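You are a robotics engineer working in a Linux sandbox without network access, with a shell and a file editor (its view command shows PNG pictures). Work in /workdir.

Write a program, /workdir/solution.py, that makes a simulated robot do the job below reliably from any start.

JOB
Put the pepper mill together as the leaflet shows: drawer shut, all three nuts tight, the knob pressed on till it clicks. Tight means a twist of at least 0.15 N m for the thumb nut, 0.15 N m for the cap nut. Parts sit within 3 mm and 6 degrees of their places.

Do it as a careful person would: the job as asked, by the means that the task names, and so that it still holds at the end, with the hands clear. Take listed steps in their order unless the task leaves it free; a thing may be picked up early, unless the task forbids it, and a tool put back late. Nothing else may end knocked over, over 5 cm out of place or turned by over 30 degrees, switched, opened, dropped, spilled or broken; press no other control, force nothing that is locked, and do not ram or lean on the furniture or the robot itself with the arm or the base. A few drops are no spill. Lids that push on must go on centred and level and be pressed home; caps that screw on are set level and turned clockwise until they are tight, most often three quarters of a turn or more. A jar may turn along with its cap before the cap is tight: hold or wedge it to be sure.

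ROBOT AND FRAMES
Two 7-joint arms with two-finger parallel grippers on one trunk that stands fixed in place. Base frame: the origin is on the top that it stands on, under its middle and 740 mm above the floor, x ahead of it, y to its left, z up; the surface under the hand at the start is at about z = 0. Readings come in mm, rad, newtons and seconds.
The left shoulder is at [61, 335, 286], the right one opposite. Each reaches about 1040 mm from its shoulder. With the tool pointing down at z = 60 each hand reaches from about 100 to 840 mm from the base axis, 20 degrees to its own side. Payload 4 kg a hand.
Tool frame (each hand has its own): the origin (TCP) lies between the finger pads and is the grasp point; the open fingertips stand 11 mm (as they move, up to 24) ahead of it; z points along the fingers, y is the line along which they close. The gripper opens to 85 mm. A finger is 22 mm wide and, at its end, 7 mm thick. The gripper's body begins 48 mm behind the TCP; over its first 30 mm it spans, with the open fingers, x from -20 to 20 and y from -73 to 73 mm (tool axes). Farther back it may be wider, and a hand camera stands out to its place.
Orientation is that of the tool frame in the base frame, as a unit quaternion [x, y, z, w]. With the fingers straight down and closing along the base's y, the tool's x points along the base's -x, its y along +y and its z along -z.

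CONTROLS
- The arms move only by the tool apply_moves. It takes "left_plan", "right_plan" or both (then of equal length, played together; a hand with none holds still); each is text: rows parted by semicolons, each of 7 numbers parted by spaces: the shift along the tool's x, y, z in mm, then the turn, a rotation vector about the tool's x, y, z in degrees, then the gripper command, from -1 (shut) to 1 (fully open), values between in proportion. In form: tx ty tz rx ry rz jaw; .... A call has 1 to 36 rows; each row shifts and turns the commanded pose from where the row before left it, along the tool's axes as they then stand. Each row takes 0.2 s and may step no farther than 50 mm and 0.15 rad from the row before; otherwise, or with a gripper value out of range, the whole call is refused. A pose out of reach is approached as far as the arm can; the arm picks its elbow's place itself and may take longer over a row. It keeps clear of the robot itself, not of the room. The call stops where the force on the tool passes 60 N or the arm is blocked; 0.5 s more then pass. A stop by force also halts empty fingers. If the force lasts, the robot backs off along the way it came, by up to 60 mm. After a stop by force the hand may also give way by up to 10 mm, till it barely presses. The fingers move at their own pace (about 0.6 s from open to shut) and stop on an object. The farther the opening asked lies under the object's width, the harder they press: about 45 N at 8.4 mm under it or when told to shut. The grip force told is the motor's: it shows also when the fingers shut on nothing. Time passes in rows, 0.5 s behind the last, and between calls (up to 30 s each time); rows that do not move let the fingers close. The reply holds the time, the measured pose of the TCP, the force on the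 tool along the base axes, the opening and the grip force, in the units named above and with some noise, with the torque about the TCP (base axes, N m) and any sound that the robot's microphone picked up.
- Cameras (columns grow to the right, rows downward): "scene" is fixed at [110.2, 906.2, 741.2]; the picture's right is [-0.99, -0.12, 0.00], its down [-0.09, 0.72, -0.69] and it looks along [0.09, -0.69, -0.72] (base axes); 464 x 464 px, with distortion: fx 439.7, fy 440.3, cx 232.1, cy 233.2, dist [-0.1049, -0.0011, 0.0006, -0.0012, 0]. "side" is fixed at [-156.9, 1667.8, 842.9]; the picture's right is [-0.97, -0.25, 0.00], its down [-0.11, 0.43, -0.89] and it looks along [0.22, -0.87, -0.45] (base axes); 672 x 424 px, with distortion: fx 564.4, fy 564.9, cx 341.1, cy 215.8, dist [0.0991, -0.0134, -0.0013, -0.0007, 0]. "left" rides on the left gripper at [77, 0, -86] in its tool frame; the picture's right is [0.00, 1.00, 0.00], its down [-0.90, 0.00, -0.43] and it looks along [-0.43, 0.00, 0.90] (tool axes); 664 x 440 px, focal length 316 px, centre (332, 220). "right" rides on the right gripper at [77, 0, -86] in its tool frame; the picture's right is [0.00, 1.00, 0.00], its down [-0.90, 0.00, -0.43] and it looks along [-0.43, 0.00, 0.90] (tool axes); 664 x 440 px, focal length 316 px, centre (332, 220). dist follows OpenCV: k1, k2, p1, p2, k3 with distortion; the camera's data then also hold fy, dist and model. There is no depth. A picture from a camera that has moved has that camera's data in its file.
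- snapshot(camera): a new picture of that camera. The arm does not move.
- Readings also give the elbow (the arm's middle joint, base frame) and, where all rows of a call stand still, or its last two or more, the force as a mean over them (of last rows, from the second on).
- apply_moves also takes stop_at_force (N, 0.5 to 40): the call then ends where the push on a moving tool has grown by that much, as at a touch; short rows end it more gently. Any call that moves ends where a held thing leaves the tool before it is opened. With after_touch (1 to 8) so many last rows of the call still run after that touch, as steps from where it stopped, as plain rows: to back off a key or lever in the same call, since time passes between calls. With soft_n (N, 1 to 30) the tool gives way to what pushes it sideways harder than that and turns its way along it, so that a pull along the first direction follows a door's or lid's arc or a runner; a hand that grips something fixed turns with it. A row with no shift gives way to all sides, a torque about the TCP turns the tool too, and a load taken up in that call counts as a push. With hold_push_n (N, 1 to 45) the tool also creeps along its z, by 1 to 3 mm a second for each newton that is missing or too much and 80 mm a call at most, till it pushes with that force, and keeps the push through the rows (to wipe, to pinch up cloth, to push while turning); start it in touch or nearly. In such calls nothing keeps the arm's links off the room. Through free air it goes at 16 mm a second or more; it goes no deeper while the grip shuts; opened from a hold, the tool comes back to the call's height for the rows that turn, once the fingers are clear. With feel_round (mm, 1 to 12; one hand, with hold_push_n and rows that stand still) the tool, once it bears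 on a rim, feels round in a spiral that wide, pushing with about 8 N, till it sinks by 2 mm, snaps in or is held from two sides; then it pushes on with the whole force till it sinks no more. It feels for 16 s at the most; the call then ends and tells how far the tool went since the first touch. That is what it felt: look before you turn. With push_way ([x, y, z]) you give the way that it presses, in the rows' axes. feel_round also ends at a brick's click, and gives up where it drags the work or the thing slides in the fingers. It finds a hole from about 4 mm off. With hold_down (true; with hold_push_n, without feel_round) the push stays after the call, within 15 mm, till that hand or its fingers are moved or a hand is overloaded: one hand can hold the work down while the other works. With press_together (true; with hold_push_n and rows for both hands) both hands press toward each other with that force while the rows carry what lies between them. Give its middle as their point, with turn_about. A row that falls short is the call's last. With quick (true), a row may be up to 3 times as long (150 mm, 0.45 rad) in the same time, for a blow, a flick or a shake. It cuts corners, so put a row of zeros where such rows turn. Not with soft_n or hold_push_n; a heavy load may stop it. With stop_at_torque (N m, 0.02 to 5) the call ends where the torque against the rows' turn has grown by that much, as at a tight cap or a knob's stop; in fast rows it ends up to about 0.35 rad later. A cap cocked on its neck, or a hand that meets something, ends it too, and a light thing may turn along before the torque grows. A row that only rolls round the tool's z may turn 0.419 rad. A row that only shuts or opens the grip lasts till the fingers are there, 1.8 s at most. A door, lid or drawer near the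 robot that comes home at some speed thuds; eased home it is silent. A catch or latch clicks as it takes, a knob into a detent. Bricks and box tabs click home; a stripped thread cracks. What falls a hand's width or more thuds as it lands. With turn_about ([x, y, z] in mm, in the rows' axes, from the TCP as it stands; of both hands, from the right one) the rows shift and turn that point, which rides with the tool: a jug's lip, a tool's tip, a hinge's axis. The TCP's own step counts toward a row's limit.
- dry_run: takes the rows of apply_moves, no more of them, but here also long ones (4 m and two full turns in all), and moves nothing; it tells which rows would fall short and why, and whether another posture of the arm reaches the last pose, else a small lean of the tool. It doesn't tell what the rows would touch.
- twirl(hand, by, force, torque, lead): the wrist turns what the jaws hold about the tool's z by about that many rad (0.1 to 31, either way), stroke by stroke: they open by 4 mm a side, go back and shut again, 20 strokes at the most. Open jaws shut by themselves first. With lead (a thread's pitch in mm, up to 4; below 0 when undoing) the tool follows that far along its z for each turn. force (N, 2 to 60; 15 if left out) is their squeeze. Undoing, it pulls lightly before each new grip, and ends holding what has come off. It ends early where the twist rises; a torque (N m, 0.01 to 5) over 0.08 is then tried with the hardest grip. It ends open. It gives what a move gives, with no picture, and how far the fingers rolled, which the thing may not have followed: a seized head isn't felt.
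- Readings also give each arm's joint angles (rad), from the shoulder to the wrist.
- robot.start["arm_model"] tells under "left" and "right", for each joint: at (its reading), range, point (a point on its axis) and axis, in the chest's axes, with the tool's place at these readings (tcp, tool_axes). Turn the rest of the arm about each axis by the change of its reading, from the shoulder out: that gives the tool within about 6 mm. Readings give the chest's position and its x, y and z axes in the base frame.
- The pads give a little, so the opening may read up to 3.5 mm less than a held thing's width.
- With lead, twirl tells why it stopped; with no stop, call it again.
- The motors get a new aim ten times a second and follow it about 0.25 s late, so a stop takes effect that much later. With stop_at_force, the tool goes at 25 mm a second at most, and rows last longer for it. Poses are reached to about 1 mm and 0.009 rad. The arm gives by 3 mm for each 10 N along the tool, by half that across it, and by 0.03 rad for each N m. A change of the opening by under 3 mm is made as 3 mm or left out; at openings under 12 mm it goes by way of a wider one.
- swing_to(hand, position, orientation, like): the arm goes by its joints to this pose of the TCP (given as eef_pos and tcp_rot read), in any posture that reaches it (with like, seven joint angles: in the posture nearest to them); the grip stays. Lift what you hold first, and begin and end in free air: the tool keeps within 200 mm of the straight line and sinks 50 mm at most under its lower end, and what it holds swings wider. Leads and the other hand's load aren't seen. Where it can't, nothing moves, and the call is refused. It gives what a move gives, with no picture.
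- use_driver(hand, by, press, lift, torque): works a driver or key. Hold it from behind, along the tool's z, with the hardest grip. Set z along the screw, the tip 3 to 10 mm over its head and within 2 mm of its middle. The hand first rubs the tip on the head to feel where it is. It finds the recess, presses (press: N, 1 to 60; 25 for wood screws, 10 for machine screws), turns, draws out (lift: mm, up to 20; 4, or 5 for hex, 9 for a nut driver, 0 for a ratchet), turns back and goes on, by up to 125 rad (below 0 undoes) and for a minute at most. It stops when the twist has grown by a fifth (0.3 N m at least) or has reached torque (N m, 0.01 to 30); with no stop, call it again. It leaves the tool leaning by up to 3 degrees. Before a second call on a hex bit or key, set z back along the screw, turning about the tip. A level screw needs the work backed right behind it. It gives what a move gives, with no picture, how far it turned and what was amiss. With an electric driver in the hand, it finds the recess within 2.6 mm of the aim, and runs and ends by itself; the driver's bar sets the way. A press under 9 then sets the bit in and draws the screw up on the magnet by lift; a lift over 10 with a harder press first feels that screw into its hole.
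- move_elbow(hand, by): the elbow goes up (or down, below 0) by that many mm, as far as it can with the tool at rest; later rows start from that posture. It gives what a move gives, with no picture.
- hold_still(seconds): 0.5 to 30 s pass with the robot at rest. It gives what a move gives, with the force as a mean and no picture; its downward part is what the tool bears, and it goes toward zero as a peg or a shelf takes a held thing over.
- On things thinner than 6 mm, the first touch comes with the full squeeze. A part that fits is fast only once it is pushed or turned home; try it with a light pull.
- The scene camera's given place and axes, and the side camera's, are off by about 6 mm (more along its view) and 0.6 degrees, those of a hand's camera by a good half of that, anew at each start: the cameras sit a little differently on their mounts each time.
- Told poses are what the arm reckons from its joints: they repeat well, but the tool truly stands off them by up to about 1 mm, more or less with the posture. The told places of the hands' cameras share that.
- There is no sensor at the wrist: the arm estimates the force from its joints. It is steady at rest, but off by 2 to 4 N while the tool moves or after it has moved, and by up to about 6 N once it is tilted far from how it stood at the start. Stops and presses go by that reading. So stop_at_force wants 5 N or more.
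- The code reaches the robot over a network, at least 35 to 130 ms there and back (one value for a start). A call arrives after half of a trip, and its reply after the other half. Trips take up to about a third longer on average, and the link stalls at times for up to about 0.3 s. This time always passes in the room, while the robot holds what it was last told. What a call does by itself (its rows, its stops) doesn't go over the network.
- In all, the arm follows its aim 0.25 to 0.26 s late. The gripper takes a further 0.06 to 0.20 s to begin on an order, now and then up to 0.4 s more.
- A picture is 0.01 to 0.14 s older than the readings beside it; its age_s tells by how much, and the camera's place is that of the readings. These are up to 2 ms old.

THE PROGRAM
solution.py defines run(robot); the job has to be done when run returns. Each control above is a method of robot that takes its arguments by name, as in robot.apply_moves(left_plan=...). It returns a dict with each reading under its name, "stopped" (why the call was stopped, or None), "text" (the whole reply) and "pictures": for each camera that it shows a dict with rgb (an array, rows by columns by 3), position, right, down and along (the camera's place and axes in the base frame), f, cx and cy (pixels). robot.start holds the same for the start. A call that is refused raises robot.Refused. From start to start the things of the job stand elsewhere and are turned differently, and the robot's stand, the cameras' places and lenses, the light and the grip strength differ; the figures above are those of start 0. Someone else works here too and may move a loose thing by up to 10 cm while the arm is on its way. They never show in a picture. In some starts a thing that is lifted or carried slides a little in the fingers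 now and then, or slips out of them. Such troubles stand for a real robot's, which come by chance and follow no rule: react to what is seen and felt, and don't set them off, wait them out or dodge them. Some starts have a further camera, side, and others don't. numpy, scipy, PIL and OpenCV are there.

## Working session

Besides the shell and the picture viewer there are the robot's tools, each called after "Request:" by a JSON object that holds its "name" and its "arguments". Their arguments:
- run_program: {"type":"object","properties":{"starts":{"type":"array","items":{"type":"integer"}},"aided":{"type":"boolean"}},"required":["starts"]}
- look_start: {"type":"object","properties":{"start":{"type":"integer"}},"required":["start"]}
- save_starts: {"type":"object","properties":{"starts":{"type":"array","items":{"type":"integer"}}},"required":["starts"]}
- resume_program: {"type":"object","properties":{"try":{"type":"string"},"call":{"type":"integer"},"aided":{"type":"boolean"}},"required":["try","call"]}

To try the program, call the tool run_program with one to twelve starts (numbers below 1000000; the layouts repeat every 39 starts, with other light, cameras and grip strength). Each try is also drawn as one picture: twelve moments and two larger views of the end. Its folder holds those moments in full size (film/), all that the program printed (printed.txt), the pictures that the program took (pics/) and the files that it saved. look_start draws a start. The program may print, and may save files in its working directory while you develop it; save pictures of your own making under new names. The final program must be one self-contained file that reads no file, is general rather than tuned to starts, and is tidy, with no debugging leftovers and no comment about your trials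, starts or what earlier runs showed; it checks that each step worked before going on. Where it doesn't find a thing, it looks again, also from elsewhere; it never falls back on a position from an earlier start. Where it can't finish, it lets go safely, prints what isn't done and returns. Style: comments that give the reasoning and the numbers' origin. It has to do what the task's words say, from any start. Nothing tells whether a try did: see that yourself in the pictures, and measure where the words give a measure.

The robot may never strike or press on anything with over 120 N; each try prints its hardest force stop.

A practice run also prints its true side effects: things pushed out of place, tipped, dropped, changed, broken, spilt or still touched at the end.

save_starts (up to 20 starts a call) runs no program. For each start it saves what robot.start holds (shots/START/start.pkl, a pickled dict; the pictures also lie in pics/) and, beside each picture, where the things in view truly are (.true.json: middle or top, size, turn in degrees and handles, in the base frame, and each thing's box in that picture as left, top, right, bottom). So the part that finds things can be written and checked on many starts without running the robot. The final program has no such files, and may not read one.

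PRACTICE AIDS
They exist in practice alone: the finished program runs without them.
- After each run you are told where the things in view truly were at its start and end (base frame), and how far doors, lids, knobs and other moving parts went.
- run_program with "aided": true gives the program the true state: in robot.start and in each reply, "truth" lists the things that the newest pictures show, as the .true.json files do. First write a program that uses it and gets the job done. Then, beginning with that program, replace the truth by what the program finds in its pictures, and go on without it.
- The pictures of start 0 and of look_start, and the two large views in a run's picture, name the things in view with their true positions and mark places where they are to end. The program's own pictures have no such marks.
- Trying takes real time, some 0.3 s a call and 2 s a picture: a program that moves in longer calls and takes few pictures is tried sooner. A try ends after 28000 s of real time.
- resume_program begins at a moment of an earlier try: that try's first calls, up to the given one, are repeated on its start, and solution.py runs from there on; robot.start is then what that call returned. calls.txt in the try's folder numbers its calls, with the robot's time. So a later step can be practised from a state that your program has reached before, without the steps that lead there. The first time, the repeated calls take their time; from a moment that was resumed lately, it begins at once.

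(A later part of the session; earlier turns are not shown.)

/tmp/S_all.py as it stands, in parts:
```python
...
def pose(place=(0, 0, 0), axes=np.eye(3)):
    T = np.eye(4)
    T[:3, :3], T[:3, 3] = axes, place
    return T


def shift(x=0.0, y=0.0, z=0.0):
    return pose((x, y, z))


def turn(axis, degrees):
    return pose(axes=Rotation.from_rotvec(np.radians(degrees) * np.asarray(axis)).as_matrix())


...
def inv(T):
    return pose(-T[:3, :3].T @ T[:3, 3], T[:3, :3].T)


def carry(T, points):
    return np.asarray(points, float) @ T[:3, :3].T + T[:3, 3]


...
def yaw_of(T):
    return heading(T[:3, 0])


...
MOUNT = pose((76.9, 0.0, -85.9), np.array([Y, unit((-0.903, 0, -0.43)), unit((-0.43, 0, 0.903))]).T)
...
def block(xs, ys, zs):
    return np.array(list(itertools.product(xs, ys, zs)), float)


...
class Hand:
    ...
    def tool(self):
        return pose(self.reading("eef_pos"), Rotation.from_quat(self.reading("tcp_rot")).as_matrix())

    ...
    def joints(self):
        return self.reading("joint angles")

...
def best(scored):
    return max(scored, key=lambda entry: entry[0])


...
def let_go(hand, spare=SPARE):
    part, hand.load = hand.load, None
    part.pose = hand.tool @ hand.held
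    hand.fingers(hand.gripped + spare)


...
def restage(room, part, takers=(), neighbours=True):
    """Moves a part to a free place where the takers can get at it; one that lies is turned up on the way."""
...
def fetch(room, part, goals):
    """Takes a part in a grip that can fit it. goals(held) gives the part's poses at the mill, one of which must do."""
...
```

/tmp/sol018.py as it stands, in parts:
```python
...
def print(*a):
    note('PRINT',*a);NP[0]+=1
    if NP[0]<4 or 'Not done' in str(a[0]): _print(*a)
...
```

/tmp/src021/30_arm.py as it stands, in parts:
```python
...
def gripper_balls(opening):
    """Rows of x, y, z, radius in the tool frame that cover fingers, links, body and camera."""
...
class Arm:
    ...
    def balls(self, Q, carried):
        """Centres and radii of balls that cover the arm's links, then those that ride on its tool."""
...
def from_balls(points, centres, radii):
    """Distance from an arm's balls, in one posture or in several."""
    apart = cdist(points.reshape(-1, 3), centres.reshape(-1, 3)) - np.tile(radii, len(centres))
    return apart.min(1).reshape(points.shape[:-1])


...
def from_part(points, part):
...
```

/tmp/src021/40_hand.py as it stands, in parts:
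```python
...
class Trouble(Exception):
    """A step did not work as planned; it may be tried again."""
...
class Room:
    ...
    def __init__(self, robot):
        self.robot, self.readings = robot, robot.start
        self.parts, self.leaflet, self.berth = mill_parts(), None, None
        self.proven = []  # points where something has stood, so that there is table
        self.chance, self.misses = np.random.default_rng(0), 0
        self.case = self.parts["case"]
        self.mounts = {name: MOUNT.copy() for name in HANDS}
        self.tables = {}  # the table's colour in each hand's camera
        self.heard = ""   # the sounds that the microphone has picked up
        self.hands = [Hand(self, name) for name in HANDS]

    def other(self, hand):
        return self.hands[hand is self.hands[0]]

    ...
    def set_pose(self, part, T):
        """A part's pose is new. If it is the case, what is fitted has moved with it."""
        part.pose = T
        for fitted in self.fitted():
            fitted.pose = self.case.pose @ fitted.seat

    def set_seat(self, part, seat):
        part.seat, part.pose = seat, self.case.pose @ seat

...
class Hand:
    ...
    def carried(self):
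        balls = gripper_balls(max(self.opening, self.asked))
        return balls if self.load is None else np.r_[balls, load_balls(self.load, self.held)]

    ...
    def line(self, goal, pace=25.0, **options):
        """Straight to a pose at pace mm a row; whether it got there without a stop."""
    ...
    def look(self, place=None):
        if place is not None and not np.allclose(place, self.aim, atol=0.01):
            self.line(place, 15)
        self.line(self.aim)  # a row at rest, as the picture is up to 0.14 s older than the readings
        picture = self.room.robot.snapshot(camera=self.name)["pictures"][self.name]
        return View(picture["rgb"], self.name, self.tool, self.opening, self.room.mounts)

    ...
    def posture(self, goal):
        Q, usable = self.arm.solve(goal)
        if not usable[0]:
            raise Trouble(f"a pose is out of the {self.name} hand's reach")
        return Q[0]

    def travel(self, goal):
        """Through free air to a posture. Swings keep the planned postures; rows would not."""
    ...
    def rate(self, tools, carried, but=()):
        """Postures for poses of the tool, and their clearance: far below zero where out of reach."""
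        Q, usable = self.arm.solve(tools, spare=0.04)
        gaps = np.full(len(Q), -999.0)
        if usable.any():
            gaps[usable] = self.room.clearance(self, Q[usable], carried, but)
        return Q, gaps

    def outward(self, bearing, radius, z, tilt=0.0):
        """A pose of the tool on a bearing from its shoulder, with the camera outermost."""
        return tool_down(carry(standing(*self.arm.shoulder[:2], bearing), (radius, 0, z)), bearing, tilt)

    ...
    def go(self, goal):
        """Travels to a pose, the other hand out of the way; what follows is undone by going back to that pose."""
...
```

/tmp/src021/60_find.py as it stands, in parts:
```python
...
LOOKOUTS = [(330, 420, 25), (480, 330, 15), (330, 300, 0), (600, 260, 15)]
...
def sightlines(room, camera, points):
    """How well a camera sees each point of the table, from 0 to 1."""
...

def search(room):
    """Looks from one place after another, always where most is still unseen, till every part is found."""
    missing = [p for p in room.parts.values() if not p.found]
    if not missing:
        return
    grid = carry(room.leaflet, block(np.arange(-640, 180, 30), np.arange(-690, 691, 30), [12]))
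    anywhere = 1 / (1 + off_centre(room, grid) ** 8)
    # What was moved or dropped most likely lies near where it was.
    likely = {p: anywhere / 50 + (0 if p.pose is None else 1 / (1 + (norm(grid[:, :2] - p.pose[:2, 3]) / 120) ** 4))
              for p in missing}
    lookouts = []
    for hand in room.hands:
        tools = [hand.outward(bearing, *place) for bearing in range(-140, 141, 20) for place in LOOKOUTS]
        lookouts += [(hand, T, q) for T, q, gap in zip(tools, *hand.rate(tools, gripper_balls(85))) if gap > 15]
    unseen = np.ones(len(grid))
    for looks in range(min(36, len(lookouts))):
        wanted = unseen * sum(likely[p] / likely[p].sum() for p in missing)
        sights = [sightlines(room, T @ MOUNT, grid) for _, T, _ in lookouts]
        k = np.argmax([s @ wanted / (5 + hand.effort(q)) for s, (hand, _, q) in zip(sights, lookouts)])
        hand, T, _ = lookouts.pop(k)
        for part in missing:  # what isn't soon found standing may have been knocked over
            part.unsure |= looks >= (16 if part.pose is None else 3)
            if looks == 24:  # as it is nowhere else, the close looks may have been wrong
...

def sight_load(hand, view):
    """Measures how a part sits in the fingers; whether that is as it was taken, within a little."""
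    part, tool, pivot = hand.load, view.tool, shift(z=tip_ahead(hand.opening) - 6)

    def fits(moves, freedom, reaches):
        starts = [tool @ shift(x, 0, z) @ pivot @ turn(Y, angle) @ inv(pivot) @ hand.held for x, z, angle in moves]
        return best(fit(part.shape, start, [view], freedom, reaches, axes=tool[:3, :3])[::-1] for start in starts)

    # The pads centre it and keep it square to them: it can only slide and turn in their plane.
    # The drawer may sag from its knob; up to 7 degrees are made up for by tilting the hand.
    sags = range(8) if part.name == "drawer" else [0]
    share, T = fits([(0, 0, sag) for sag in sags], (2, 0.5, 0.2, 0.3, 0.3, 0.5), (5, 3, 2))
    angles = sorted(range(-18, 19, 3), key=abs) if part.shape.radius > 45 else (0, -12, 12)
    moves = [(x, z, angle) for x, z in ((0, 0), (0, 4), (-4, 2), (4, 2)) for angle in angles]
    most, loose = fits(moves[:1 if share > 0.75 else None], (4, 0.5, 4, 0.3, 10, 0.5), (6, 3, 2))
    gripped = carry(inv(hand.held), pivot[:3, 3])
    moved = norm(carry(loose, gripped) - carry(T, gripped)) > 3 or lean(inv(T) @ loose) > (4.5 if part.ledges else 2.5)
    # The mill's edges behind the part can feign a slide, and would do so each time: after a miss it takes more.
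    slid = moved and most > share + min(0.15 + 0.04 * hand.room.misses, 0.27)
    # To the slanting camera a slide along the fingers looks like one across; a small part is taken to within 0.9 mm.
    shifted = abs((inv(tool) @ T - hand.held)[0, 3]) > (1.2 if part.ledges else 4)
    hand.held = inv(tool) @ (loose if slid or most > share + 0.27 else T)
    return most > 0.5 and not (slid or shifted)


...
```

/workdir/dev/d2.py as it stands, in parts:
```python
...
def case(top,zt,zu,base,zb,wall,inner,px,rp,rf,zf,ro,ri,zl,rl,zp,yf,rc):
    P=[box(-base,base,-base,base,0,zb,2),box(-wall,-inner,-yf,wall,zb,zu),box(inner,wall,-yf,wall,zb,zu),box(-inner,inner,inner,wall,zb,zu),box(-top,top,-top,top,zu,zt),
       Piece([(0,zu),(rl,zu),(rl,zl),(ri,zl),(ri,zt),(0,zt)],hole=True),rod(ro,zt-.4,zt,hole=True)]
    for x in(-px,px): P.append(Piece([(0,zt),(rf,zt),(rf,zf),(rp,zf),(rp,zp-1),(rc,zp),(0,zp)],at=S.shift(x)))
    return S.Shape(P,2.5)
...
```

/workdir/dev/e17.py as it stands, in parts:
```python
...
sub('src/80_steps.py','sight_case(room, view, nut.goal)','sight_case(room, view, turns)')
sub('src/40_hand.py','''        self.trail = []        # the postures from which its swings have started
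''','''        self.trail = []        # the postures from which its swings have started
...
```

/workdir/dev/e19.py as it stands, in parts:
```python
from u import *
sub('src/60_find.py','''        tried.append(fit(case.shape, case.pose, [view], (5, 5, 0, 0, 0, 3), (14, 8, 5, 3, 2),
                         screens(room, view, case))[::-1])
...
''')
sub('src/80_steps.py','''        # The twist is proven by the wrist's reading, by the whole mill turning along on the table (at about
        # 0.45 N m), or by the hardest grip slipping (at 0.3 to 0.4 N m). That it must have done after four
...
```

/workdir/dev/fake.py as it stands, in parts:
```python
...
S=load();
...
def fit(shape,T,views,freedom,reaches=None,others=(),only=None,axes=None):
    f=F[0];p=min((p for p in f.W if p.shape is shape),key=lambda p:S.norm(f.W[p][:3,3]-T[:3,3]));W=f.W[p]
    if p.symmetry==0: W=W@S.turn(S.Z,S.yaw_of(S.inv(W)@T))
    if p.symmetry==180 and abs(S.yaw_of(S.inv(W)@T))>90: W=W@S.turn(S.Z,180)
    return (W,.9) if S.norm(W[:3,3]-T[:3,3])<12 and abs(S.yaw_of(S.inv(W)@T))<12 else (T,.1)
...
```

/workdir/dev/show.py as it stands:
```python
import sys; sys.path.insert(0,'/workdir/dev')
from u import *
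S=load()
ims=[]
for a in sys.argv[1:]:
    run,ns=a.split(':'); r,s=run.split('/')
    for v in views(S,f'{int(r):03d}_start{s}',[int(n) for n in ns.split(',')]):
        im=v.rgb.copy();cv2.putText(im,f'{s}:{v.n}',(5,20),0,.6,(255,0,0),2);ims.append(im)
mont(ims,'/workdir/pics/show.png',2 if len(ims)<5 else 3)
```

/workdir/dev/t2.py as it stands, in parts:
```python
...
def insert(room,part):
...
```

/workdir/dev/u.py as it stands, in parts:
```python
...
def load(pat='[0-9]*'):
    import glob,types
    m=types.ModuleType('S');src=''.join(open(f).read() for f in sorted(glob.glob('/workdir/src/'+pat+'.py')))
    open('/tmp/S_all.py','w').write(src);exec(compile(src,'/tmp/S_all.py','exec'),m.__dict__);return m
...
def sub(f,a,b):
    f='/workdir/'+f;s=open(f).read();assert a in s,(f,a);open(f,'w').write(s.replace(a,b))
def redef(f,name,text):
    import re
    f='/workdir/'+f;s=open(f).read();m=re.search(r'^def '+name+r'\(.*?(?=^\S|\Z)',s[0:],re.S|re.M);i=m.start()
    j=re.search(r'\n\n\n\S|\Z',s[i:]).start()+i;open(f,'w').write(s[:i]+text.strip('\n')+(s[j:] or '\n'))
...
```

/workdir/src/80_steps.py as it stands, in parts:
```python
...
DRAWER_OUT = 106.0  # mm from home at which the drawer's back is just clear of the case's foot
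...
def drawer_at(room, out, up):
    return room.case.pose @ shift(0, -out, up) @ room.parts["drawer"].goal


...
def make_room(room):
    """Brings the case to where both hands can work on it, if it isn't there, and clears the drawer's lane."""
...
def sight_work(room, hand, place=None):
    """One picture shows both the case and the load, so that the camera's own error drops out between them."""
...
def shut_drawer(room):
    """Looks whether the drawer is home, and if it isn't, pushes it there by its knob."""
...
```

```bash
cd /workdir && sed -n '/^119 /,/^149 /p' runs/023_start90/log.txt | cut -c1-190; python3 dev/show.py 023/90:126,130,131,148 2>&1 | tail -1; sed -n 1,140p src/20_view.py
```

```text
119 229s apply l [230.7, 12.6, 73.2] yaw57.6 tilt0.3 F[0.5, 0.4, 1.1] Tz-0.15 w33.1 q3=0.03 q7=-2.05 
120 232s apply l {'stop_at_force': 10}[231.4, 12.6, 38.3] yaw57.6 tilt0.3 F[0.3, 0.4, 1.4] Tz-0.21 w33.1 q3=0.03 q7=-2.04 
121 233s apply l [231.4, 12.7, 38.1] yaw57.6 tilt0.3 F[0.2, 0.5, 1.4] Tz-0.20 w17.6 q3=0.03 q7=-2.04 
122 234s apply l [231.1, 13.0, 78.4] yaw57.6 tilt0.3 F[0.3, -0.1, -1.4] Tz-0.20 w17.6 q3=0.01 q7=-2.08 
123 238s swing l [257.9, -40.9, 399.9] yaw-4.8 tilt0.2 F[0.9, 1.3, 0.7] Tz-0.03 w17.6 q3=-0.01 q7=-0.99 
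124 245s swing l [343.2, -124.2, 180.1] yaw-126.0 tilt0.3 F[-0.1, -0.1, 0.7] Tz-0.07 w17.6 q3=-0.02 q7=1.18 
125 246s apply l [343.3, -124.3, 180.3] yaw-126.0 tilt0.3 F[-0.2, -0.1, 0.8] Tz-0.08 w17.6 q3=-0.02 q7=1.18 
126 snap left
   # load drawer True 0.73 0.84 [-0.45, 0.14, 1.99] [-1.96, -0.08, -0.25] before [1.0, 0.0, -0.2] 0 after [1.5, 1.0, -2.2]
   # case [0.89, 0.89] moved [0.57, -0.67, 0.09] [-0.0, -0.6, -0.5] 
   # INJECT 0
127 250s swing r [155.1, -493.9, 560.5] yaw-40.4 tilt20.1 F[-0.5, 0.6, 0.2] Tz0.02 w85.2 q3=-0.01 q7=0.35 
128 252s swing l [342.0, -124.4, 299.7] yaw-126.0 tilt0.3 F[-0.4, 0.4, -0.9] Tz-0.05 w17.6 q3=-0.04 q7=1.17 
129 254s swing l [217.2, -297.6, 122.7] yaw-126.3 tilt1.7 F[-0.7, 0.0, 1.3] Tz-0.07 w17.6 q3=-0.01 q7=0.86 
130 256s apply l [216.7, -298.0, 55.4] yaw-126.3 tilt1.7 F[0.7, 0.7, 0.2] Tz-0.15 w17.6 q3=-0.02 q7=0.85 
131 256s apply l [216.7, -298.3, 56.0] yaw-126.3 tilt1.7 F[0.6, 0.8, 0.2] Tz-0.15 w17.6 q3=-0.02 q7=0.85 
132 snap left
   # load drawer True 0.87 0.87 [0.1, -0.13, -0.04] [-0.0, 0.03, 0.06] before [1.5, 1.4, -2.6] 2 after [1.5, 1.3, -2.5]
133 258s apply l [217.7, -292.6, 56.2] yaw-126.3 tilt1.7 F[0.1, 0.6, 0.0] Tz-0.04 w17.6 q3=-0.02 q7=0.85 
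134 259s apply l [217.4, -292.6, 50.9] yaw-126.3 tilt1.7 F[-0.8, 0.3, -1.1] Tz-0.01 w17.6 q3=-0.02 q7=0.85 
135 260s apply l [231.1, -292.4, 50.9] yaw-121.3 tilt1.8 F[-0.9, -1.9, 1.5] Tz-0.24 w17.6 q3=0.00 q7=0.80 
136 262s apply l [234.4, -294.2, 50.3] yaw-120.9 tilt1.8 F[-1.2, -0.9, 1.5] Tz0.04 w17.6 q3=0.00 q7=0.80 
137 263s apply l [227.8, -285.0, 51.1] yaw-125.8 tilt1.9 F[-0.6, -0.1, -0.8] Tz0.16 w17.6 q3=-0.02 q7=0.86 
138 264s apply l {'stop_at_force': 7}[231.6, -277.1, 50.9] yaw-126.1 tilt2.0 F[-0.9, -0.9, -0.4] Tz0.10 w17.6 q3=-0.02 q7=0.87 
139 268s apply l [270.6, -223.8, 48.3] yaw-126.3 tilt1.8 F[-1.8, -3.5, 0.0] Tz-0.38 w17.6 q3=-0.01 q7=0.96 
140 270s apply l [279.2, -211.7, 48.1] yaw-126.1 tilt1.9 F[0.0, -2.7, 0.3] Tz-0.09 w17.6 q3=-0.01 q7=0.98 
141 271s apply l [271.6, -222.9, 48.0] yaw-126.0 tilt2.0 F[-0.8, -0.5, 0.4] Tz-0.08 w17.6 q3=-0.01 q7=0.96 
142 275s apply l [213.4, -302.4, 50.1] yaw-126.0 tilt2.0 F[-1.1, 0.4, 0.2] Tz-0.15 w17.6 q3=-0.01 q7=0.84 
143 277s apply l [213.2, -302.6, 110.9] yaw-126.0 tilt2.0 F[0.3, 0.5, -0.1] Tz-0.13 w17.6 q3=-0.02 q7=0.84 
144 278s swing l [213.2, -302.7, 159.8] yaw-126.0 tilt2.0 F[0.3, 1.2, -1.3] Tz-0.16 w17.6 q3=0.01 q7=0.86 
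145 280s swing l [342.8, -126.4, 220.4] yaw-126.0 tilt2.0 F[-0.2, -0.2, -1.3] Tz-0.02 w17.6 q3=0.01 q7=1.16 
146 281s swing l [342.7, -126.6, 180.2] yaw-126.0 tilt2.0 F[-0.8, 0.8, 0.5] Tz-0.06 w17.6 q3=0.00 q7=1.15 
147 282s apply l [342.7, -126.5, 180.2] yaw-126.0 tilt2.0 F[-0.7, 0.7, 0.2] Tz-0.06 w17.6 q3=0.00 q7=1.16 
148 snap left
   # load drawer True 0.55 0.73 [0.77, 0.08, -0.04] [-0.08, -0.01, 0.01] before [1.4, 2.3, -6.0] 6 after [0.9, 1.8, -6.0]
   # case [0.14, 0.1, 0.81] moved [0.0, 0.0, 0.0] [-56.0, -77.6, -0.5] 
   # PRINT slide_drawer: the case is not where it was
149 288s swing l [117.8, -125.4, 77.9] yaw-122.6 tilt2.1 F[0.8, -0.6, -0.9] Tz-0.05 w17.6 q3=-0.02 q7=0.64 


# ----------------------------------------------------------------------------
# Pictures of the hands' cameras, and fitting shapes to their edges
# ----------------------------------------------------------------------------

# The camera in the tool frame as the robot tells it: right, down, along.
MOUNT = pose((76.9, 0.0, -85.9), np.array([Y, unit((-0.903, 0, -0.43)), unit((-0.43, 0, 0.903))]).T)
FOCAL, CENTRE, FRAME = 316.4, np.array([332.0, 220.0]), np.array([664, 440])


def tip_ahead(opening):
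    """How far the fingertips stand ahead of the TCP: 11 mm open, 24 mm shut, on a 57 mm link."""
    return 24.3 - 57.15 + np.sqrt(57.15 ** 2 - (opening / 2 - 5.3) ** 2)


def project(points):
    """Pixels of points that are given in the camera's frame."""
    return CENTRE - 0.5 + FOCAL * points[..., :2] / np.maximum(points[..., 2:], 1.0)


def paint(mask, bodies, M, corner=0.0, zoom=1.0):
    """Fills the outlines of convex bodies, which M brings into the camera's frame; the mask may be a cut-out."""
    for body in bodies:
        points = carry(M, body)
        pixels = np.clip((project(points[points[:, 2] > 5]) - corner) * zoom, -3000, 3000)
        if len(pixels) > 2:
            cv2.fillConvexPoly(mask, cv2.convexHull((pixels * 8).astype(np.int32)), 1, shift=3)
    return mask


def sample(image, pixels):
    return cv2.remap(image, pixels.astype(np.float32), None, cv2.INTER_LINEAR, borderMode=cv2.BORDER_REPLICATE)


def block(xs, ys, zs):
    return np.array(list(itertools.product(xs, ys, zs)), float)


def gripper_mask(mount, opening):
    """Where a hand's own fingers, links and body lie in its picture, with about a mm to spare."""
    tip, half = tip_ahead(opening), opening / 2
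    pad = np.r_[block((-12, 12), (half - 1, half + 9), (tip - 39, tip + 1)),
                block((-9, 9), (half + 17,), (tip - 39, tip - 16))]
    links = np.r_[block((-15, 15), (half + 3, half + 24), (tip - 37,)),
                  block((-21, 21), (half + 1, half + 36), (tip - 48,)),
                  block((-21, 21), (half / 2, 75), (-62,))]
    bodies = [body * (1, side, 1) for body in (pad, links, block((-38, 32), (0, 38), (-62, -66))) for side in (1, -1)]
    return paint(np.zeros(FRAME[::-1], np.uint8), bodies, inv(mount))


class View:
    """One picture with the pose of the tool that took it."""

    def __init__(self, rgb, hand, tool, opening, mounts):
        # The tool's pose is that of the readings, which the moves go by; the picture's own is a mm off it.
        self.rgb, self.hand, self.tool, self.mounts = rgb, hand, tool, mounts
        self.smooth = cv2.GaussianBlur(rgb.astype(np.float32), (0, 0), 0.6)
        # Edges count against the light around them, to be as strong in shade; 20 keeps the grain of black down.
        self.light = np.exp(cv2.GaussianBlur(np.log(self.smooth + 20), (0, 0), 6))
        self.blind = gripper_mask(mounts[hand], opening)

    @property
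    def camera(self):
        return self.tool @ self.mounts[self.hand]

    def pixels(self, points):
        return project(carry(inv(self.camera), points))

    def rays(self, pixels):
        flat = (np.asarray(pixels, float) - CENTRE + 0.5) / FOCAL
        return np.concatenate([flat, np.ones_like(flat[..., :1])], -1) @ self.camera[:3, :3].T

    def on_level(self, pixels, z):
        """Where the pixels' rays meet the level z; rays that rise end far away."""
        eye, rays = self.camera[:3, 3], self.rays(pixels)
        return eye + rays * ((z - eye[2]) / np.minimum(rays[..., 2:], -1e-3))

    def shows(self, pixels):
        col, row = np.clip(np.round(pixels), 0, FRAME - 1).astype(int).T
        return ((pixels > 3) & (pixels < FRAME - 4)).all(-1) & (self.blind[row, col] == 0).T

    def light_at(self, points):
        return np.median(sample(self.smooth, self.pixels(points)[None])) + 6

    def steps(self, pixels, normals, reach):
        """Colour change per pixel along each normal, at half pixels out to the reach."""
        offsets = np.arange(-reach - 1, reach + 1.1, 0.5)
        line = pixels[:, None] + offsets[:, None] * normals[:, None]
        sideways = normals[:, None, ::-1] * (1, -1)
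        values = sum(sample(self.smooth, line + k * sideways) for k in (-1, 0, 1)) / 3
        return offsets[1:-1], norm((values[:, 2:] - values[:, :-2]) / sample(self.light, line[:, 1:-1]))


class Outline:
    """A shape's edges as one view should show them, given the shape's pose and what may hide it."""

    def __init__(self, shape, T, view, others=(), only=None):
        self.view = view
        eye = view.camera[:3, 3]
        points, along = shape.seen_edges(carry(inv(T), eye))
        keep = view.shows(view.pixels(carry(T, points)))
        if only:
            keep &= only(points)
        for other, place in others:
            keep &= ~other.hides(carry(inv(place) @ T, points), carry(inv(place), eye))
        self.points, self.along = points[keep], along[keep]

    def match(self, T, reach):
        """Pixels from each sample to the picture's edge, their weights, and how a step changes them."""
        M = inv(self.view.camera) @ T
        p = carry(M, self.points)
        pixels = project(p)
        normals = unit(project(p + 0.1 * self.along @ M[:3, :3].T) - pixels)[:, ::-1] * (1, -1)
        offsets, step = self.view.steps(pixels, normals, reach)
        mid, rows = step[:, 1:-1], np.arange(len(p))
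        peaks = (mid >= step[:, :-2]) & (mid > step[:, 2:])
        k = (peaks * mid / (mid + 0.15) * np.exp(-(offsets[1:-1] / reach) ** 2)).argmax(1)
        a, b, c = step[rows, k], step[rows, k + 1], step[rows, k + 2]
        miss = offsets[k + 1] + np.clip(0.25 * (a - c) / np.minimum(a - 2 * b + c, -1e-6), -0.25, 0.25)
        # The table's grain makes steps of about 0.025; real edges are over 0.08.
        weight = peaks[rows, k] * np.clip((b - 0.025) / 0.06, 0, 1)
        pull = np.c_[normals, -(normals * p[:, :2]).sum(1) / p[:, 2]] * FOCAL / p[:, 2:]
        own = pull @ M[:3, :3]
        return miss, weight, np.c_[own, np.cross(self.points, own)], -np.c_[pull, np.cross(p, pull)]


def robust_step(miss, weight, slope, stiff, gone, reach):
    """Least squares that heeds far edges less and less, held by springs to where the fit began."""
    step = np.zeros(len(stiff))
    for scale in (reach, reach / 2, reach / 4):
        w = weight / (1 + ((miss - slope @ step) / scale) ** 2)
        step = np.linalg.solve(slope.T * w @ slope + np.diag(stiff), slope.T @ (w * miss) - stiff * gone)
    return step


def fit(shape, T, views, freedom, reaches=(8, 5, 3, 2), others=(), only=None, axes=np.eye(3)):
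    """Moves a shape till its edges lie on the pictures'.

    freedom: how far it is expected to be off along and about the axes (mm, degrees).
```

View /workdir/pics/show.png

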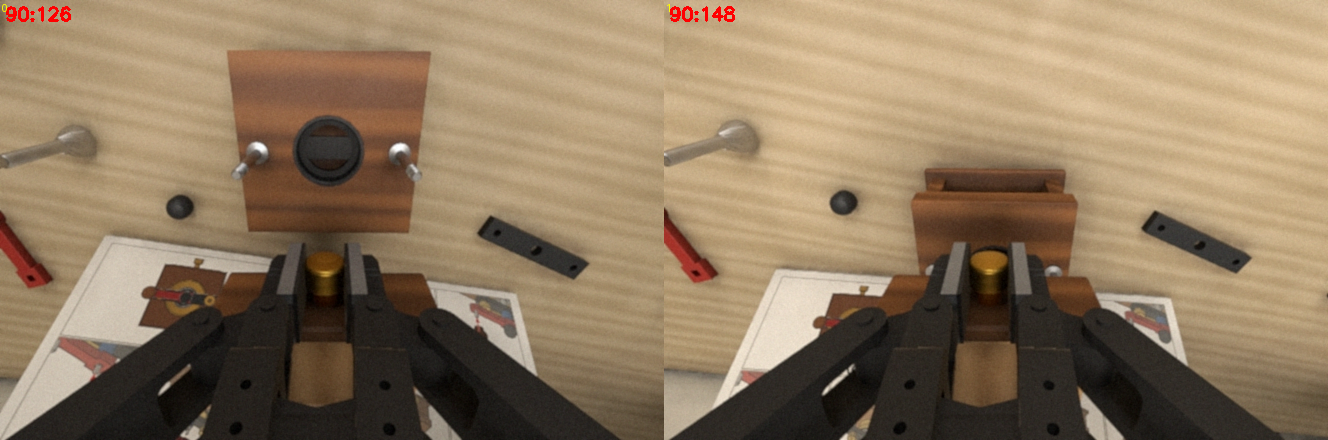

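```bash
cd /workdir && grep -n "def best" -A4 src/*.py; grep -n "def from_balls" -A8 src/*.py; grep -n "def balls" -A14 src/30_arm.py; cd dev && python3 - <<'EOF'
from u import *
sub('src/60_find.py','''    lookouts = []
    for hand in room.hands:
        tools = [hand.outward(bearing, *place) for bearing in range(-140, 141, 20) for place in LOOKOUTS]
        lookouts += [(hand, T, q) for T, q, gap in zip(tools, *hand.rate(tools, gripper_balls(85))) if gap > 15]
''','''    lookouts = [(hand, T, q) for hand in room.hands for T, q in lookouts_of(hand)]
''')
sub('src/60_find.py','''def search(room):
''','''def lookouts_of(hand):
    """The tool's pose and the arm's posture for each place to look from that is free."""
    tools = [hand.outward(bearing, *place) for bearing in range(-140, 141, 20) for place in LOOKOUTS]
    return [(T, q) for T, q, gap in zip(tools, *hand.rate(tools, gripper_balls(85))) if gap > 15]


def search(room):
''')
sub('src/60_find.py','''def sight_load(hand, view):
''','''def post_watcher(room, hand, goal):
    """Takes the other hand to where it best sees the case past this one, well clear of its way to a pose."""
    watcher, corners = room.other(hand), carry(room.case.pose, block((-59, 59), (-59, 59), [85]))
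    way, ranked = np.array([hand.joints, hand.posture(goal)]), []
    for T, q in lookouts_of(watcher):
        centres, radii = watcher.arm.balls(q[None], gripper_balls(85))
        apart = (from_balls(centres, *hand.arm.balls(way, hand.carried())) - radii)[:, 5:].min()
        lines = np.linspace(corners, (T @ MOUNT)[:3, 3], 25)
        unhidden = from_balls(lines, *hand.arm.balls(way[:1], gripper_balls(hand.opening))).min(0) > 20
        if apart > 60:
            ranked.append((np.sqrt(sightlines(room, T @ MOUNT, corners)) @ unhidden + min(apart, 160) / 100, q))
    if ranked:
        with suppress(Trouble):
            watcher.travel(best(ranked)[1])
    return watcher


def watch_case(room, watcher):
    """How well the case's edges fit a new picture from afar, and its pose there; it may have been pushed back."""
    view = watcher.look()
    return best(fit(room.case.shape, room.case.pose @ shift(y=pushed), [view], (5, 5, 0, 0, 0, 4))[::-1]
                for pushed in (0, 7, 14, 21))


def sight_load(hand, view):
''')
redef('src/80_steps.py','slide_drawer','''
def enter_drawer(room, hand):
    """Brings the drawer's back 16 mm into the case; it meets the opening at 96 mm from home."""
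    def at(out, up, aside=0.0, askew=0.0):
        back = shift(y=hand.load.shape.high[1])
        turned_about_back = back @ turn(Z, askew) @ inv(back)
        return drawer_at(room, out, up) @ shift(room.drawer_aim + aside) @ turned_about_back @ inv(hand.held)

    hand.go(at(-DRAWER_OUT, 132))  # from before the case its camera sees too little of it
    sight_work(room, hand)
    hand.go(at(DRAWER_OUT, 75))
    hand.line(at(DRAWER_OUT, 6), 15)
    # The case gives way at 3 to 5 N, which the force's reading doesn't tell from its own error. So it is watched.
    watcher = post_watcher(room, hand, at(0, 0))
    share, before = watch_case(room, watcher)
    if not sight_load(hand, hand.look()):
        raise Trouble("the drawer has slid in the fingers")
    # The height of its back is only known to 4 mm, so that comes down from above on the case's jutting foot.
    # Sideways it has 1 mm of play, which the arm's own error uses up. So one corner goes in first, 6 mm deep and
    # well clear of its side, and is laid against that; the other then clears its own. That takes up 3 mm of error.
    for step in ((99.5, 6, -2.5, 0), (99.5, 0.5, -2.5, 0), (93.5, 0.5, -2.5, 5), (93.5, 0.5, 2.5, 5), (89, 0.5, 2.5, 0)):
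        hand.line(at(*step), 3)
    unstopped = hand.line(at(80, 0.5), 3, stop_at_force=7)
    pushed = inv(before) @ watch_case(room, watcher)[1] if share > 0.4 else np.eye(4)
    if not unstopped or pushed[1, 3] > 8:
        hand.line(at(DRAWER_OUT, 2), 10)
        room.drawer_aim -= np.clip(yaw_of(pushed) / 2, -2, 2)  # the case turns away on the side that is met
        room.set_pose(room.case, room.case.pose @ pushed)
        room.case.unsure = True
        raise Trouble("the drawer has caught")


def slide_drawer(room):
    drawer = room.parts["drawer"]
    if drawer.seat is None:
        # Lying against the case, as after a miss, it hides which end of that is the open one.
        if from_part(carry(drawer.pose, drawer.shape.sparse), room.case).min() < 10:
            room.case.unsure = True
            restage(room, drawer)
        make_room(room)
        hand = fetch(room, drawer, lambda held: [drawer_at(room, DRAWER_OUT, 0)])
        enter_drawer(room, hand)
        for out, pace in ((14, 6), (-1, 2)):
            hand.line(drawer_at(room, out, 0) @ shift(room.drawer_aim) @ inv(hand.held), pace)
        let_go(hand)
        room.set_seat(drawer, drawer.goal)
        hand.way_out, room.berth = hand.aim[:3, 3] + 60 * Z, None
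    shut_drawer(room)
''')
sub('src/40_hand.py','''        self.heard = ""   # the sounds that the microphone has picked up
''','''        self.heard = ""   # the sounds that the microphone has picked up
        self.drawer_aim = 0.0  # mm to the side at which the drawer is aimed, once it has caught on the other
''')
EOF
cd .. && awk 'length>120{print FILENAME": "FNR}' src/*.py; cat dev/fake.py
```

```text
src/50_spot.py:190:def best(scored):
src/50_spot.py-191-    return max(scored, key=lambda entry: entry[0])
src/50_spot.py-192-
src/50_spot.py-193-
src/50_spot.py-194-def believable(room, part, T, score, far):
src/30_arm.py:103:def from_balls(points, centres, radii):
src/30_arm.py-104-    """Distance from an arm's balls, in one posture or in several."""
src/30_arm.py-105-    apart = cdist(points.reshape(-1, 3), centres.reshape(-1, 3)) - np.tile(radii, len(centres))
src/30_arm.py-106-    return apart.min(1).reshape(points.shape[:-1])
src/30_arm.py-107-
src/30_arm.py-108-
src/30_arm.py-109-def from_mast(points):
src/30_arm.py-110-    """Distance from the robot's mast: its foot, the plate on that, the leaning pole and the head."""
src/30_arm.py-111-    return np.min([np.maximum(norm(points[..., :2]) - 53, points[..., 2] - 85),
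80:    def balls(self, Q, carried):
81-        """Centres and radii of balls that cover the arm's links, then those that ride on its tool."""
82-        points, _, tools = self.chain(Q)
83-        links = [(1, 3, np.linspace(0.15, 1, 7), [50] * 6 + [62]), (3, 5, np.linspace(0.2, 1, 5), [45] * 4 + [55]),
84-                 (5, 6, np.array([0.35, 0.65]), [42] * 2)]
85-        centres = [points[:, None, i] + t[:, None] * (points[:, None, j] - points[:, None, i]) for i, j, t, _ in links]
86-        centres.append(carried[:, :3] @ tools[:, :3, :3].transpose(0, 2, 1) + tools[:, None, :3, 3])
87-        return np.concatenate(centres, 1), np.concatenate([link[3] for link in links] + [carried[:, 3]])
88-
89-
90-LINK_BALLS, UPPER_BALLS = 14, 9  # how many of Arm.balls cover the links, and those next to its own column
91-
92-
93-def from_box(points, low, high):
94-    over = np.maximum(low - points, points - high)
src/80_steps.py: 179
# kinematic stand-in for the robot with a toy world, to catch plain errors before a real try
import sys,os,pickle,time,traceback,numpy as np
sys.path.insert(0,'/workdir/dev')
from u import *
S=load();
NM={'case':'mill case','drawer':'mill drawer','shaft':'burr shaft','bridge':'bridge bar','spacer':'spacer sleeve','knob':'wooden knob'}
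class Fake:
    class Refused(Exception): pass
    def __init__(s,k,events=()):
        s.start=start(k);s.st=dict(s.start);s.st['stopped']=None;s.tr=truth(k);s.log=[];s.n=0;s.events=list(events);s.rng=np.random.default_rng(k)
        s.arm={h:S.Arm(s.start['arm_model'][h],np.array(s.start['chest position'])) for h in S.HANDS}
        s.room=S.Room(s);s.W={};s.hold={h:None for h in S.HANDS};s.snaps=0;s.worst=(99,)
        for p in s.room.parts.values():
            t=[t for t in s.tr if t['name']==NM.get(p.name,p.name.rstrip(' 12'))][p.name.endswith('2')]
            s.W[p]=S.standing(*t['centre'][:2],t['yaw'])@S.shift(*-p.shape.middle[:2])
        t=[t for t in s.tr if t['name']=='leaflet'][0];s.leaflet=S.standing(*t['centre'][:2],t['yaw']+90)@S.shift(-96.5)
        s.Tt={h:S.pose(s.st[h+'_eef_pos'],S.Rotation.from_quat(s.st[h+'_tcp_rot']).as_matrix()) for h in S.HANDS}
    def set(s,h,T,dt,q=None):
        s.st=dict(s.st);s.Tt[h]=T;s.st[h+'_eef_pos']=T[:3,3].round(1).tolist();s.st[h+'_tcp_rot']=S.Rotation.from_matrix(T[:3,:3]).as_quat()
        if q is None:
            q=np.array(s.st[h+'_joint angles'],float)
            for i in range(3):
                P,A,N=(c[0] for c in s.arm[h].chain(q[None]));J=np.c_[np.cross(A,N[:3,3]-P),300*A].T
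                q=q+np.linalg.pinv(J)@np.r_[T[:3,3]-N[:3,3],300*S.Rotation.from_matrix(T[:3,:3]@N[:3,:3].T).as_rotvec()]
        s.st[h+'_joint angles']=q;s.st['time_s']+=dt;s.st['text']='';s.st['stopped']=None
        c,r=s.arm[h].balls(np.array(q)[None],S.gripper_balls(s.st[h+'_width']));g=(S.from_leaflet(c,s.leaflet)-r).min()
        if g<s.worst[0]: s.worst=(round(g),s.n)
        if s.hold[h]: s.W[s.hold[h][0]]=T@s.hold[h][1]
        return s.st
    def swing_to(s,hand,position,orientation,like):
        s.n+=1
        s.set(hand,S.pose(position,S.Rotation.from_quat(orientation).as_matrix()),.8+2.9*np.abs(np.array(like)-s.st[hand+'_joint angles']).max(),like)
        for e in s.events[:]:
            if e(s,hand): s.events.remove(e)
        return s.st
    def apply_moves(s,**k):
        s.n+=1;h='left' if 'left_plan' in k else 'right';T=s.Tt[h];rows=[np.array(r.split(),float) for r in k[h+'_plan'].split(';')];s.st['time_s']+=.65
        for r in rows:
            assert S.norm(r[:3])<=50 and S.norm(r[3:6])<=8.6
            T=T@S.nudge(np.r_[r[:3],np.radians(r[3:6])]);s.set(h,T,.2)
            if s.hold[h] and 'stop_at_force' in k and r[2]>.5:
                p=s.hold[h][0];rel=S.inv(s.W[s.room.case])@s.W[p];z=p.goal[2,3]+6*('nut' in p.name) if S.norm(rel[:2,3])<72 and p.name!='case' else S.on_table(p,s.W[p])[2,3]
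                if s.W[p][2,3]<=z: T=S.shift(z=z-s.W[p][2,3])@T;s.set(h,T,0);s.st['stopped']='force';break
        w=(r[6]+1)*42.5
        if k.get('stop_at_force',0)>20: s.st['text']='heard: snap'
        if s.hold[h] and w>s.st[h+'_width']+1:
            p=s.hold[h][0];s.hold[h]=None
            if S.carry(s.W[p],p.shape.hull)[:,2].min()<4 and 10<S.lean(s.W[p])<80 and not any(abs(r.tipped-S.lean(s.W[p]))<3 for r in p.rests): s.W[p]=S.standing(*s.W[p][:2,3],S.yaw_of(s.W[p]))
        if s.hold[h]: return s.st
        if w<s.st[h+'_width']-1 and (w<1 or abs(w-18)<.1):
            c=S.carry(T,(0,0,17));best=min(((S.norm(S.carry(s.W[p],o.point)-c)+(0 if o.across is None else 20-20*abs(T[:3,1]@s.W[p][:3,:3]@o.across)),o.width,p) for p in s.W for o in p.holds),key=lambda x:x[0])
            sh=s.room.parts['shaft']
            if S.norm(S.carry(s.W[sh],(0,0,80))-c)<3 and s.room.parts['crank'].seat is None:
                a=np.radians(S.yaw_of(T)-S.yaw_of(s.W[sh]));best=(0,7*(abs(np.cos(a))+abs(np.sin(a))),sh)
            if best[0]<14: w=best[1];s.hold[h]=(best[2],S.inv(T)@s.W[best[2]]);s.log.append(best[2].name[:4]+h[0].upper()+(str(round(180-S.lean(T))) if S.lean(T)<175 else ''))
        s.st['time_s']+=.4*(abs(w-s.st[h+'_width'])>1);s.st[h+'_width']=w;return s.st
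    def twirl(s,hand,by,**k):
        s.n+=1;p=min((p for p in s.W if 'nut' in p.name),key=lambda p:S.norm(s.W[p][:3,3]-s.Tt[hand][:3,3]))
        left=s.W[p][2,3]-p.goal[2,3];d=min(by/6.283,2.2,left);s.W[p]=S.shift(z=-d)@s.W[p];s.set(hand,S.shift(z=-d)@s.Tt[hand],27*d+5)
        s.st['stopped']='the twist at the wrist rose to the torque asked for' if d==left else None;s.st['fingers rolled']=d*6.283;s.st[hand+'_width']=33;return s.st
    def hold_still(s,seconds): return s.st
    def snapshot(s,camera):
        s.snaps+=1;return dict(pictures={camera:dict(rgb=np.zeros((44,66,3),np.uint8))})
F=[None]
def fit(shape,T,views,freedom,reaches=None,others=(),only=None,axes=None):
    f=F[0];p=min((p for p in f.W if p.shape is shape),key=lambda p:S.norm(f.W[p][:3,3]-T[:3,3]));W=f.W[p]
    if p.symmetry==0: W=W@S.turn(S.Z,S.yaw_of(S.inv(W)@T))
    if p.symmetry==180 and abs(S.yaw_of(S.inv(W)@T))>90: W=W@S.turn(S.Z,180)
    return (W,.9) if S.norm(W[:3,3]-T[:3,3])<12 and abs(S.yaw_of(S.inv(W)@T))<12 else (T,.1)
def spot(room,view):
    f=F[0]
    for p in [p for p in room.parts.values() if p.seat is None and all(h.load is not p for h in room.hands)]:
        c=S.carry(f.W[p],p.shape.middle)[None];e=view.camera[:3,3]
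        if view.shows(view.pixels(c))[0] and S.norm(c-e)[0]<620 and room.from_furniture(np.linspace(c[0],e,20)[1:]).min()>0 and (not p.found or S.norm(p.pose[:3,3]-f.W[p][:3,3])>5): p.pose,p.found,p.seen_from=f.W[p],True,400
    return []
def settle_case(room): S.look_aslant(room,room.case,S.yaw_of(room.case.pose)+np.add.outer([90,270],[-28,-12,12,28]).ravel());room.case.pose=F[0].W[room.case]
S.sight_tip=lambda room,view,near:np.array(near,float);S.settle_case=settle_case;S.table_tone=lambda v:0
S.twist_borne=lambda hand:.3;S.fit=fit;S.spot=spot;S.find_leaflet=lambda room,views:F[0].leaflet;S.fit_mount=lambda sh,T,v,r:(F[0].W[F[0].room.case],[1]*4)
def go(k,events=()):
    F[0]=f=Fake(k,events);t0=time.process_time();S.print=lambda *a:f.log.append('['+' '.join(map(str,a))+']')
    R=S.Room;S.Room=lambda r:f.room
    try: S.run(f)
    except Exception: traceback.print_exc()
    S.Room=R;C=f.W[f.room.case]
    err=max(S.norm((S.inv(C@p.goal)@f.W[p])[:3,3]) for p in f.W)
    print(k,'err %.1f'%err,'t%d'%f.st['time_s'],'calls',f.n,'snaps',f.snaps,'cpu %d'%(time.process_time()-t0),'wall',f.worst,' '.join(f.log)[:700],flush=True);return f
if __name__=='__main__':
    for k in sys.argv[1:]: go(int(k))
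```

```bash
cd /workdir/dev && python3 - <<'EOF'
from u import *
sub('src/80_steps.py','''    for step in ((99.5, 6, -2.5, 0), (99.5, 0.5, -2.5, 0), (93.5, 0.5, -2.5, 5), (93.5, 0.5, 2.5, 5), (89, 0.5, 2.5, 0)):
''','''    for step in ((99.5, 6, -2.5), (99.5, 0.5, -2.5), (93.5, 0.5, -2.5, 5), (93.5, 0.5, 2.5, 5), (89, 0.5, 2.5)):
''')
EOF
cat > w1.py <<'EOF'
import sys;sys.path.insert(0,'/workdir/dev')
import fake;from fake import *
_pw=S.post_watcher
class Done(BaseException): pass
def pw(room,hand,goal):
    t=room.readings['time_s'];c0=time.process_time();w=_pw(room,hand,goal);corners=S.carry(room.case.pose,S.block((-59,59),(-59,59),[85]));cam=w.tool@S.MOUNT
    un=S.from_balls(np.linspace(corners,cam[:3,3],25),*hand.arm.balls(hand.joints[None],S.gripper_balls(hand.opening))).min(0)
    c,r=w.arm.balls(w.joints[None],S.gripper_balls(85));ap=(S.from_balls(c,*hand.arm.balls(np.array([hand.joints,hand.posture(goal)]),hand.carried()))-r)[:,5:].min()
    print(K,w.name,S.sightlines(room,cam,corners),un.round(),'apart %d dt %d cpu %.1f'%(ap,room.readings['time_s']-t,time.process_time()-c0),flush=True);raise Done()
S.post_watcher=pw
for K in sys.argv[1:]:
    R=S.Room
    try: go(int(K))
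    except Done: S.Room=R
EOF
nproc; (python3 w1.py $(seq 0 12) & python3 w1.py $(seq 13 25) & python3 w1.py $(seq 26 38); wait) 2>&1 | sort -n
```

```text
2
0 right [0.71 0.58 0.53 0.42] [ 92. 101.  54.  79.] apart 85 dt 5 cpu 0.1
1 left [0.  0.  0.  0.8] [67. 44. 83. 63.] apart 71 dt 10 cpu 0.4
2 right [0. 0. 0. 0.] [104. 200.  63. 159.] apart 182 dt 5 cpu 0.2
3 left [0.74 0.83 0.71 0.81] [105. 209. 104. 208.] apart 145 dt 6 cpu 0.1
4 left [0.78 0.92 0.93 1.  ] [105. 210. 106. 212.] apart 191 dt 4 cpu 0.1
5 right [0.99 1.   1.   1.  ] [100. 199. 106. 210.] apart 62 dt 2 cpu 0.2
6 right [0.   0.   0.89 0.  ] [ 15.  64.  74. 117.] apart 106 dt 3 cpu 0.2
7 right [0.97 1.   0.   1.  ] [106. 212. 106. 212.] apart 153 dt 4 cpu 0.2
8 right [0.86 0.83 1.   1.  ] [ 85. 168. 104. 194.] apart 74 dt 2 cpu 0.1
9 right [1.   1.   0.98 1.  ] [106. 212. 106. 212.] apart 128 dt 4 cpu 0.2
10 right [0.   0.   1.   0.97] [ 79. 168. 106. 199.] apart 142 dt 4 cpu 0.2
11 left [0.82 0.96 0.95 1.  ] [105. 210. 106. 212.] apart 184 dt 3 cpu 0.1
12 right [0.   0.   1.   0.85] [ 56. 126.  98. 170.] apart 122 dt 2 cpu 0.2
13 right [0.7  0.81 0.6  0.71] [106. 211. 103. 208.] apart 189 dt 2 cpu 0.1
14 left [0.71 0.8  0.75 0.84] [104. 172. 105. 184.] apart 107 dt 7 cpu 0.1
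15 right [0. 0. 0. 1.] [101. 203. 106. 211.] apart 80 dt 5 cpu 0.2
16 left [0. 1. 0. 1.] [106. 207.  95. 189.] apart 83 dt 4 cpu 0.1
17 right [0. 0. 0. 1.] [103. 206. 106. 212.] apart 77 dt 6 cpu 0.2
18 left [1.   1.   0.   0.86] [106. 211.  98. 198.] apart 129 dt 2 cpu 0.2
19 right [0.45 0.   0.62 0.  ] [ 28.  75.  82. 119.] apart 153 dt 3 cpu 0.1
20 left [0.68 0.74 0.77 0.84] [100. 202. 105. 208.] apart 144 dt 6 cpu 0.2
21 right [0.85 0.97 1.   1.  ] [104. 208. 106. 212.] apart 126 dt 4 cpu 0.2
22 left [0.26 0.51 0.   0.52] [106. 212. 106. 212.] apart 371 dt 2 cpu 0.2
23 left [0.7  0.59 0.   0.41] [ 95. 156.  59. 120.] apart 123 dt 4 cpu 0.2
24 right [0.   0.   0.98 0.75] [ 27.  80.  82. 127.] apart 84 dt 3 cpu 0.1
25 right [0.   0.92 0.   1.  ] [103. 207. 106. 212.] apart 139 dt 4 cpu 0.2
26 right [0.   0.7  0.   0.98] [104. 209. 106. 212.] apart 223 dt 1 cpu 0.1
27 right [0.76 0.84 0.7  0.77] [105. 208. 102. 205.] apart 142 dt 2 cpu 0.1
28 left [0.55 0.31 0.47 0.  ] [ 37.  39. -24.  -8.] apart 100 dt 4 cpu 0.1
29 right [0.   0.84 1.   1.  ] [ 99. 199. 106. 212.] apart 142 dt 4 cpu 0.2
30 left [0.68 0.77 0.74 0.84] [103. 207. 106. 210.] apart 150 dt 2 cpu 0.1
31 right [0.   0.76 1.   0.98] [ 59. 123.  97. 161.] apart 73 dt 5 cpu 0.2
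32 left [0.92 1.   1.   1.  ] [105. 209. 106. 211.] apart 133 dt 3 cpu 0.2
33 left [0.45 0.   0.   0.  ] [ 49.  69. -20.  17.] apart 137 dt 3 cpu 0.2
34 right [0.85 1.   0.   1.  ] [106. 212. 106. 212.] apart 161 dt 4 cpu 0.2
35 right [0. 0. 0. 1.] [103. 207. 106. 212.] apart 89 dt 4 cpu 0.2
36 left [1.   1.   0.84 0.  ] [103. 185.  71. 148.] apart 112 dt 4 cpu 0.2
37 left [0.7  0.79 0.74 0.84] [104. 154. 105. 165.] apart 99 dt 7 cpu 0.2
38 right [0.76 0.   0.99 1.  ] [102. 206. 106. 212.] apart 159 dt 4 cpu 0.1
```

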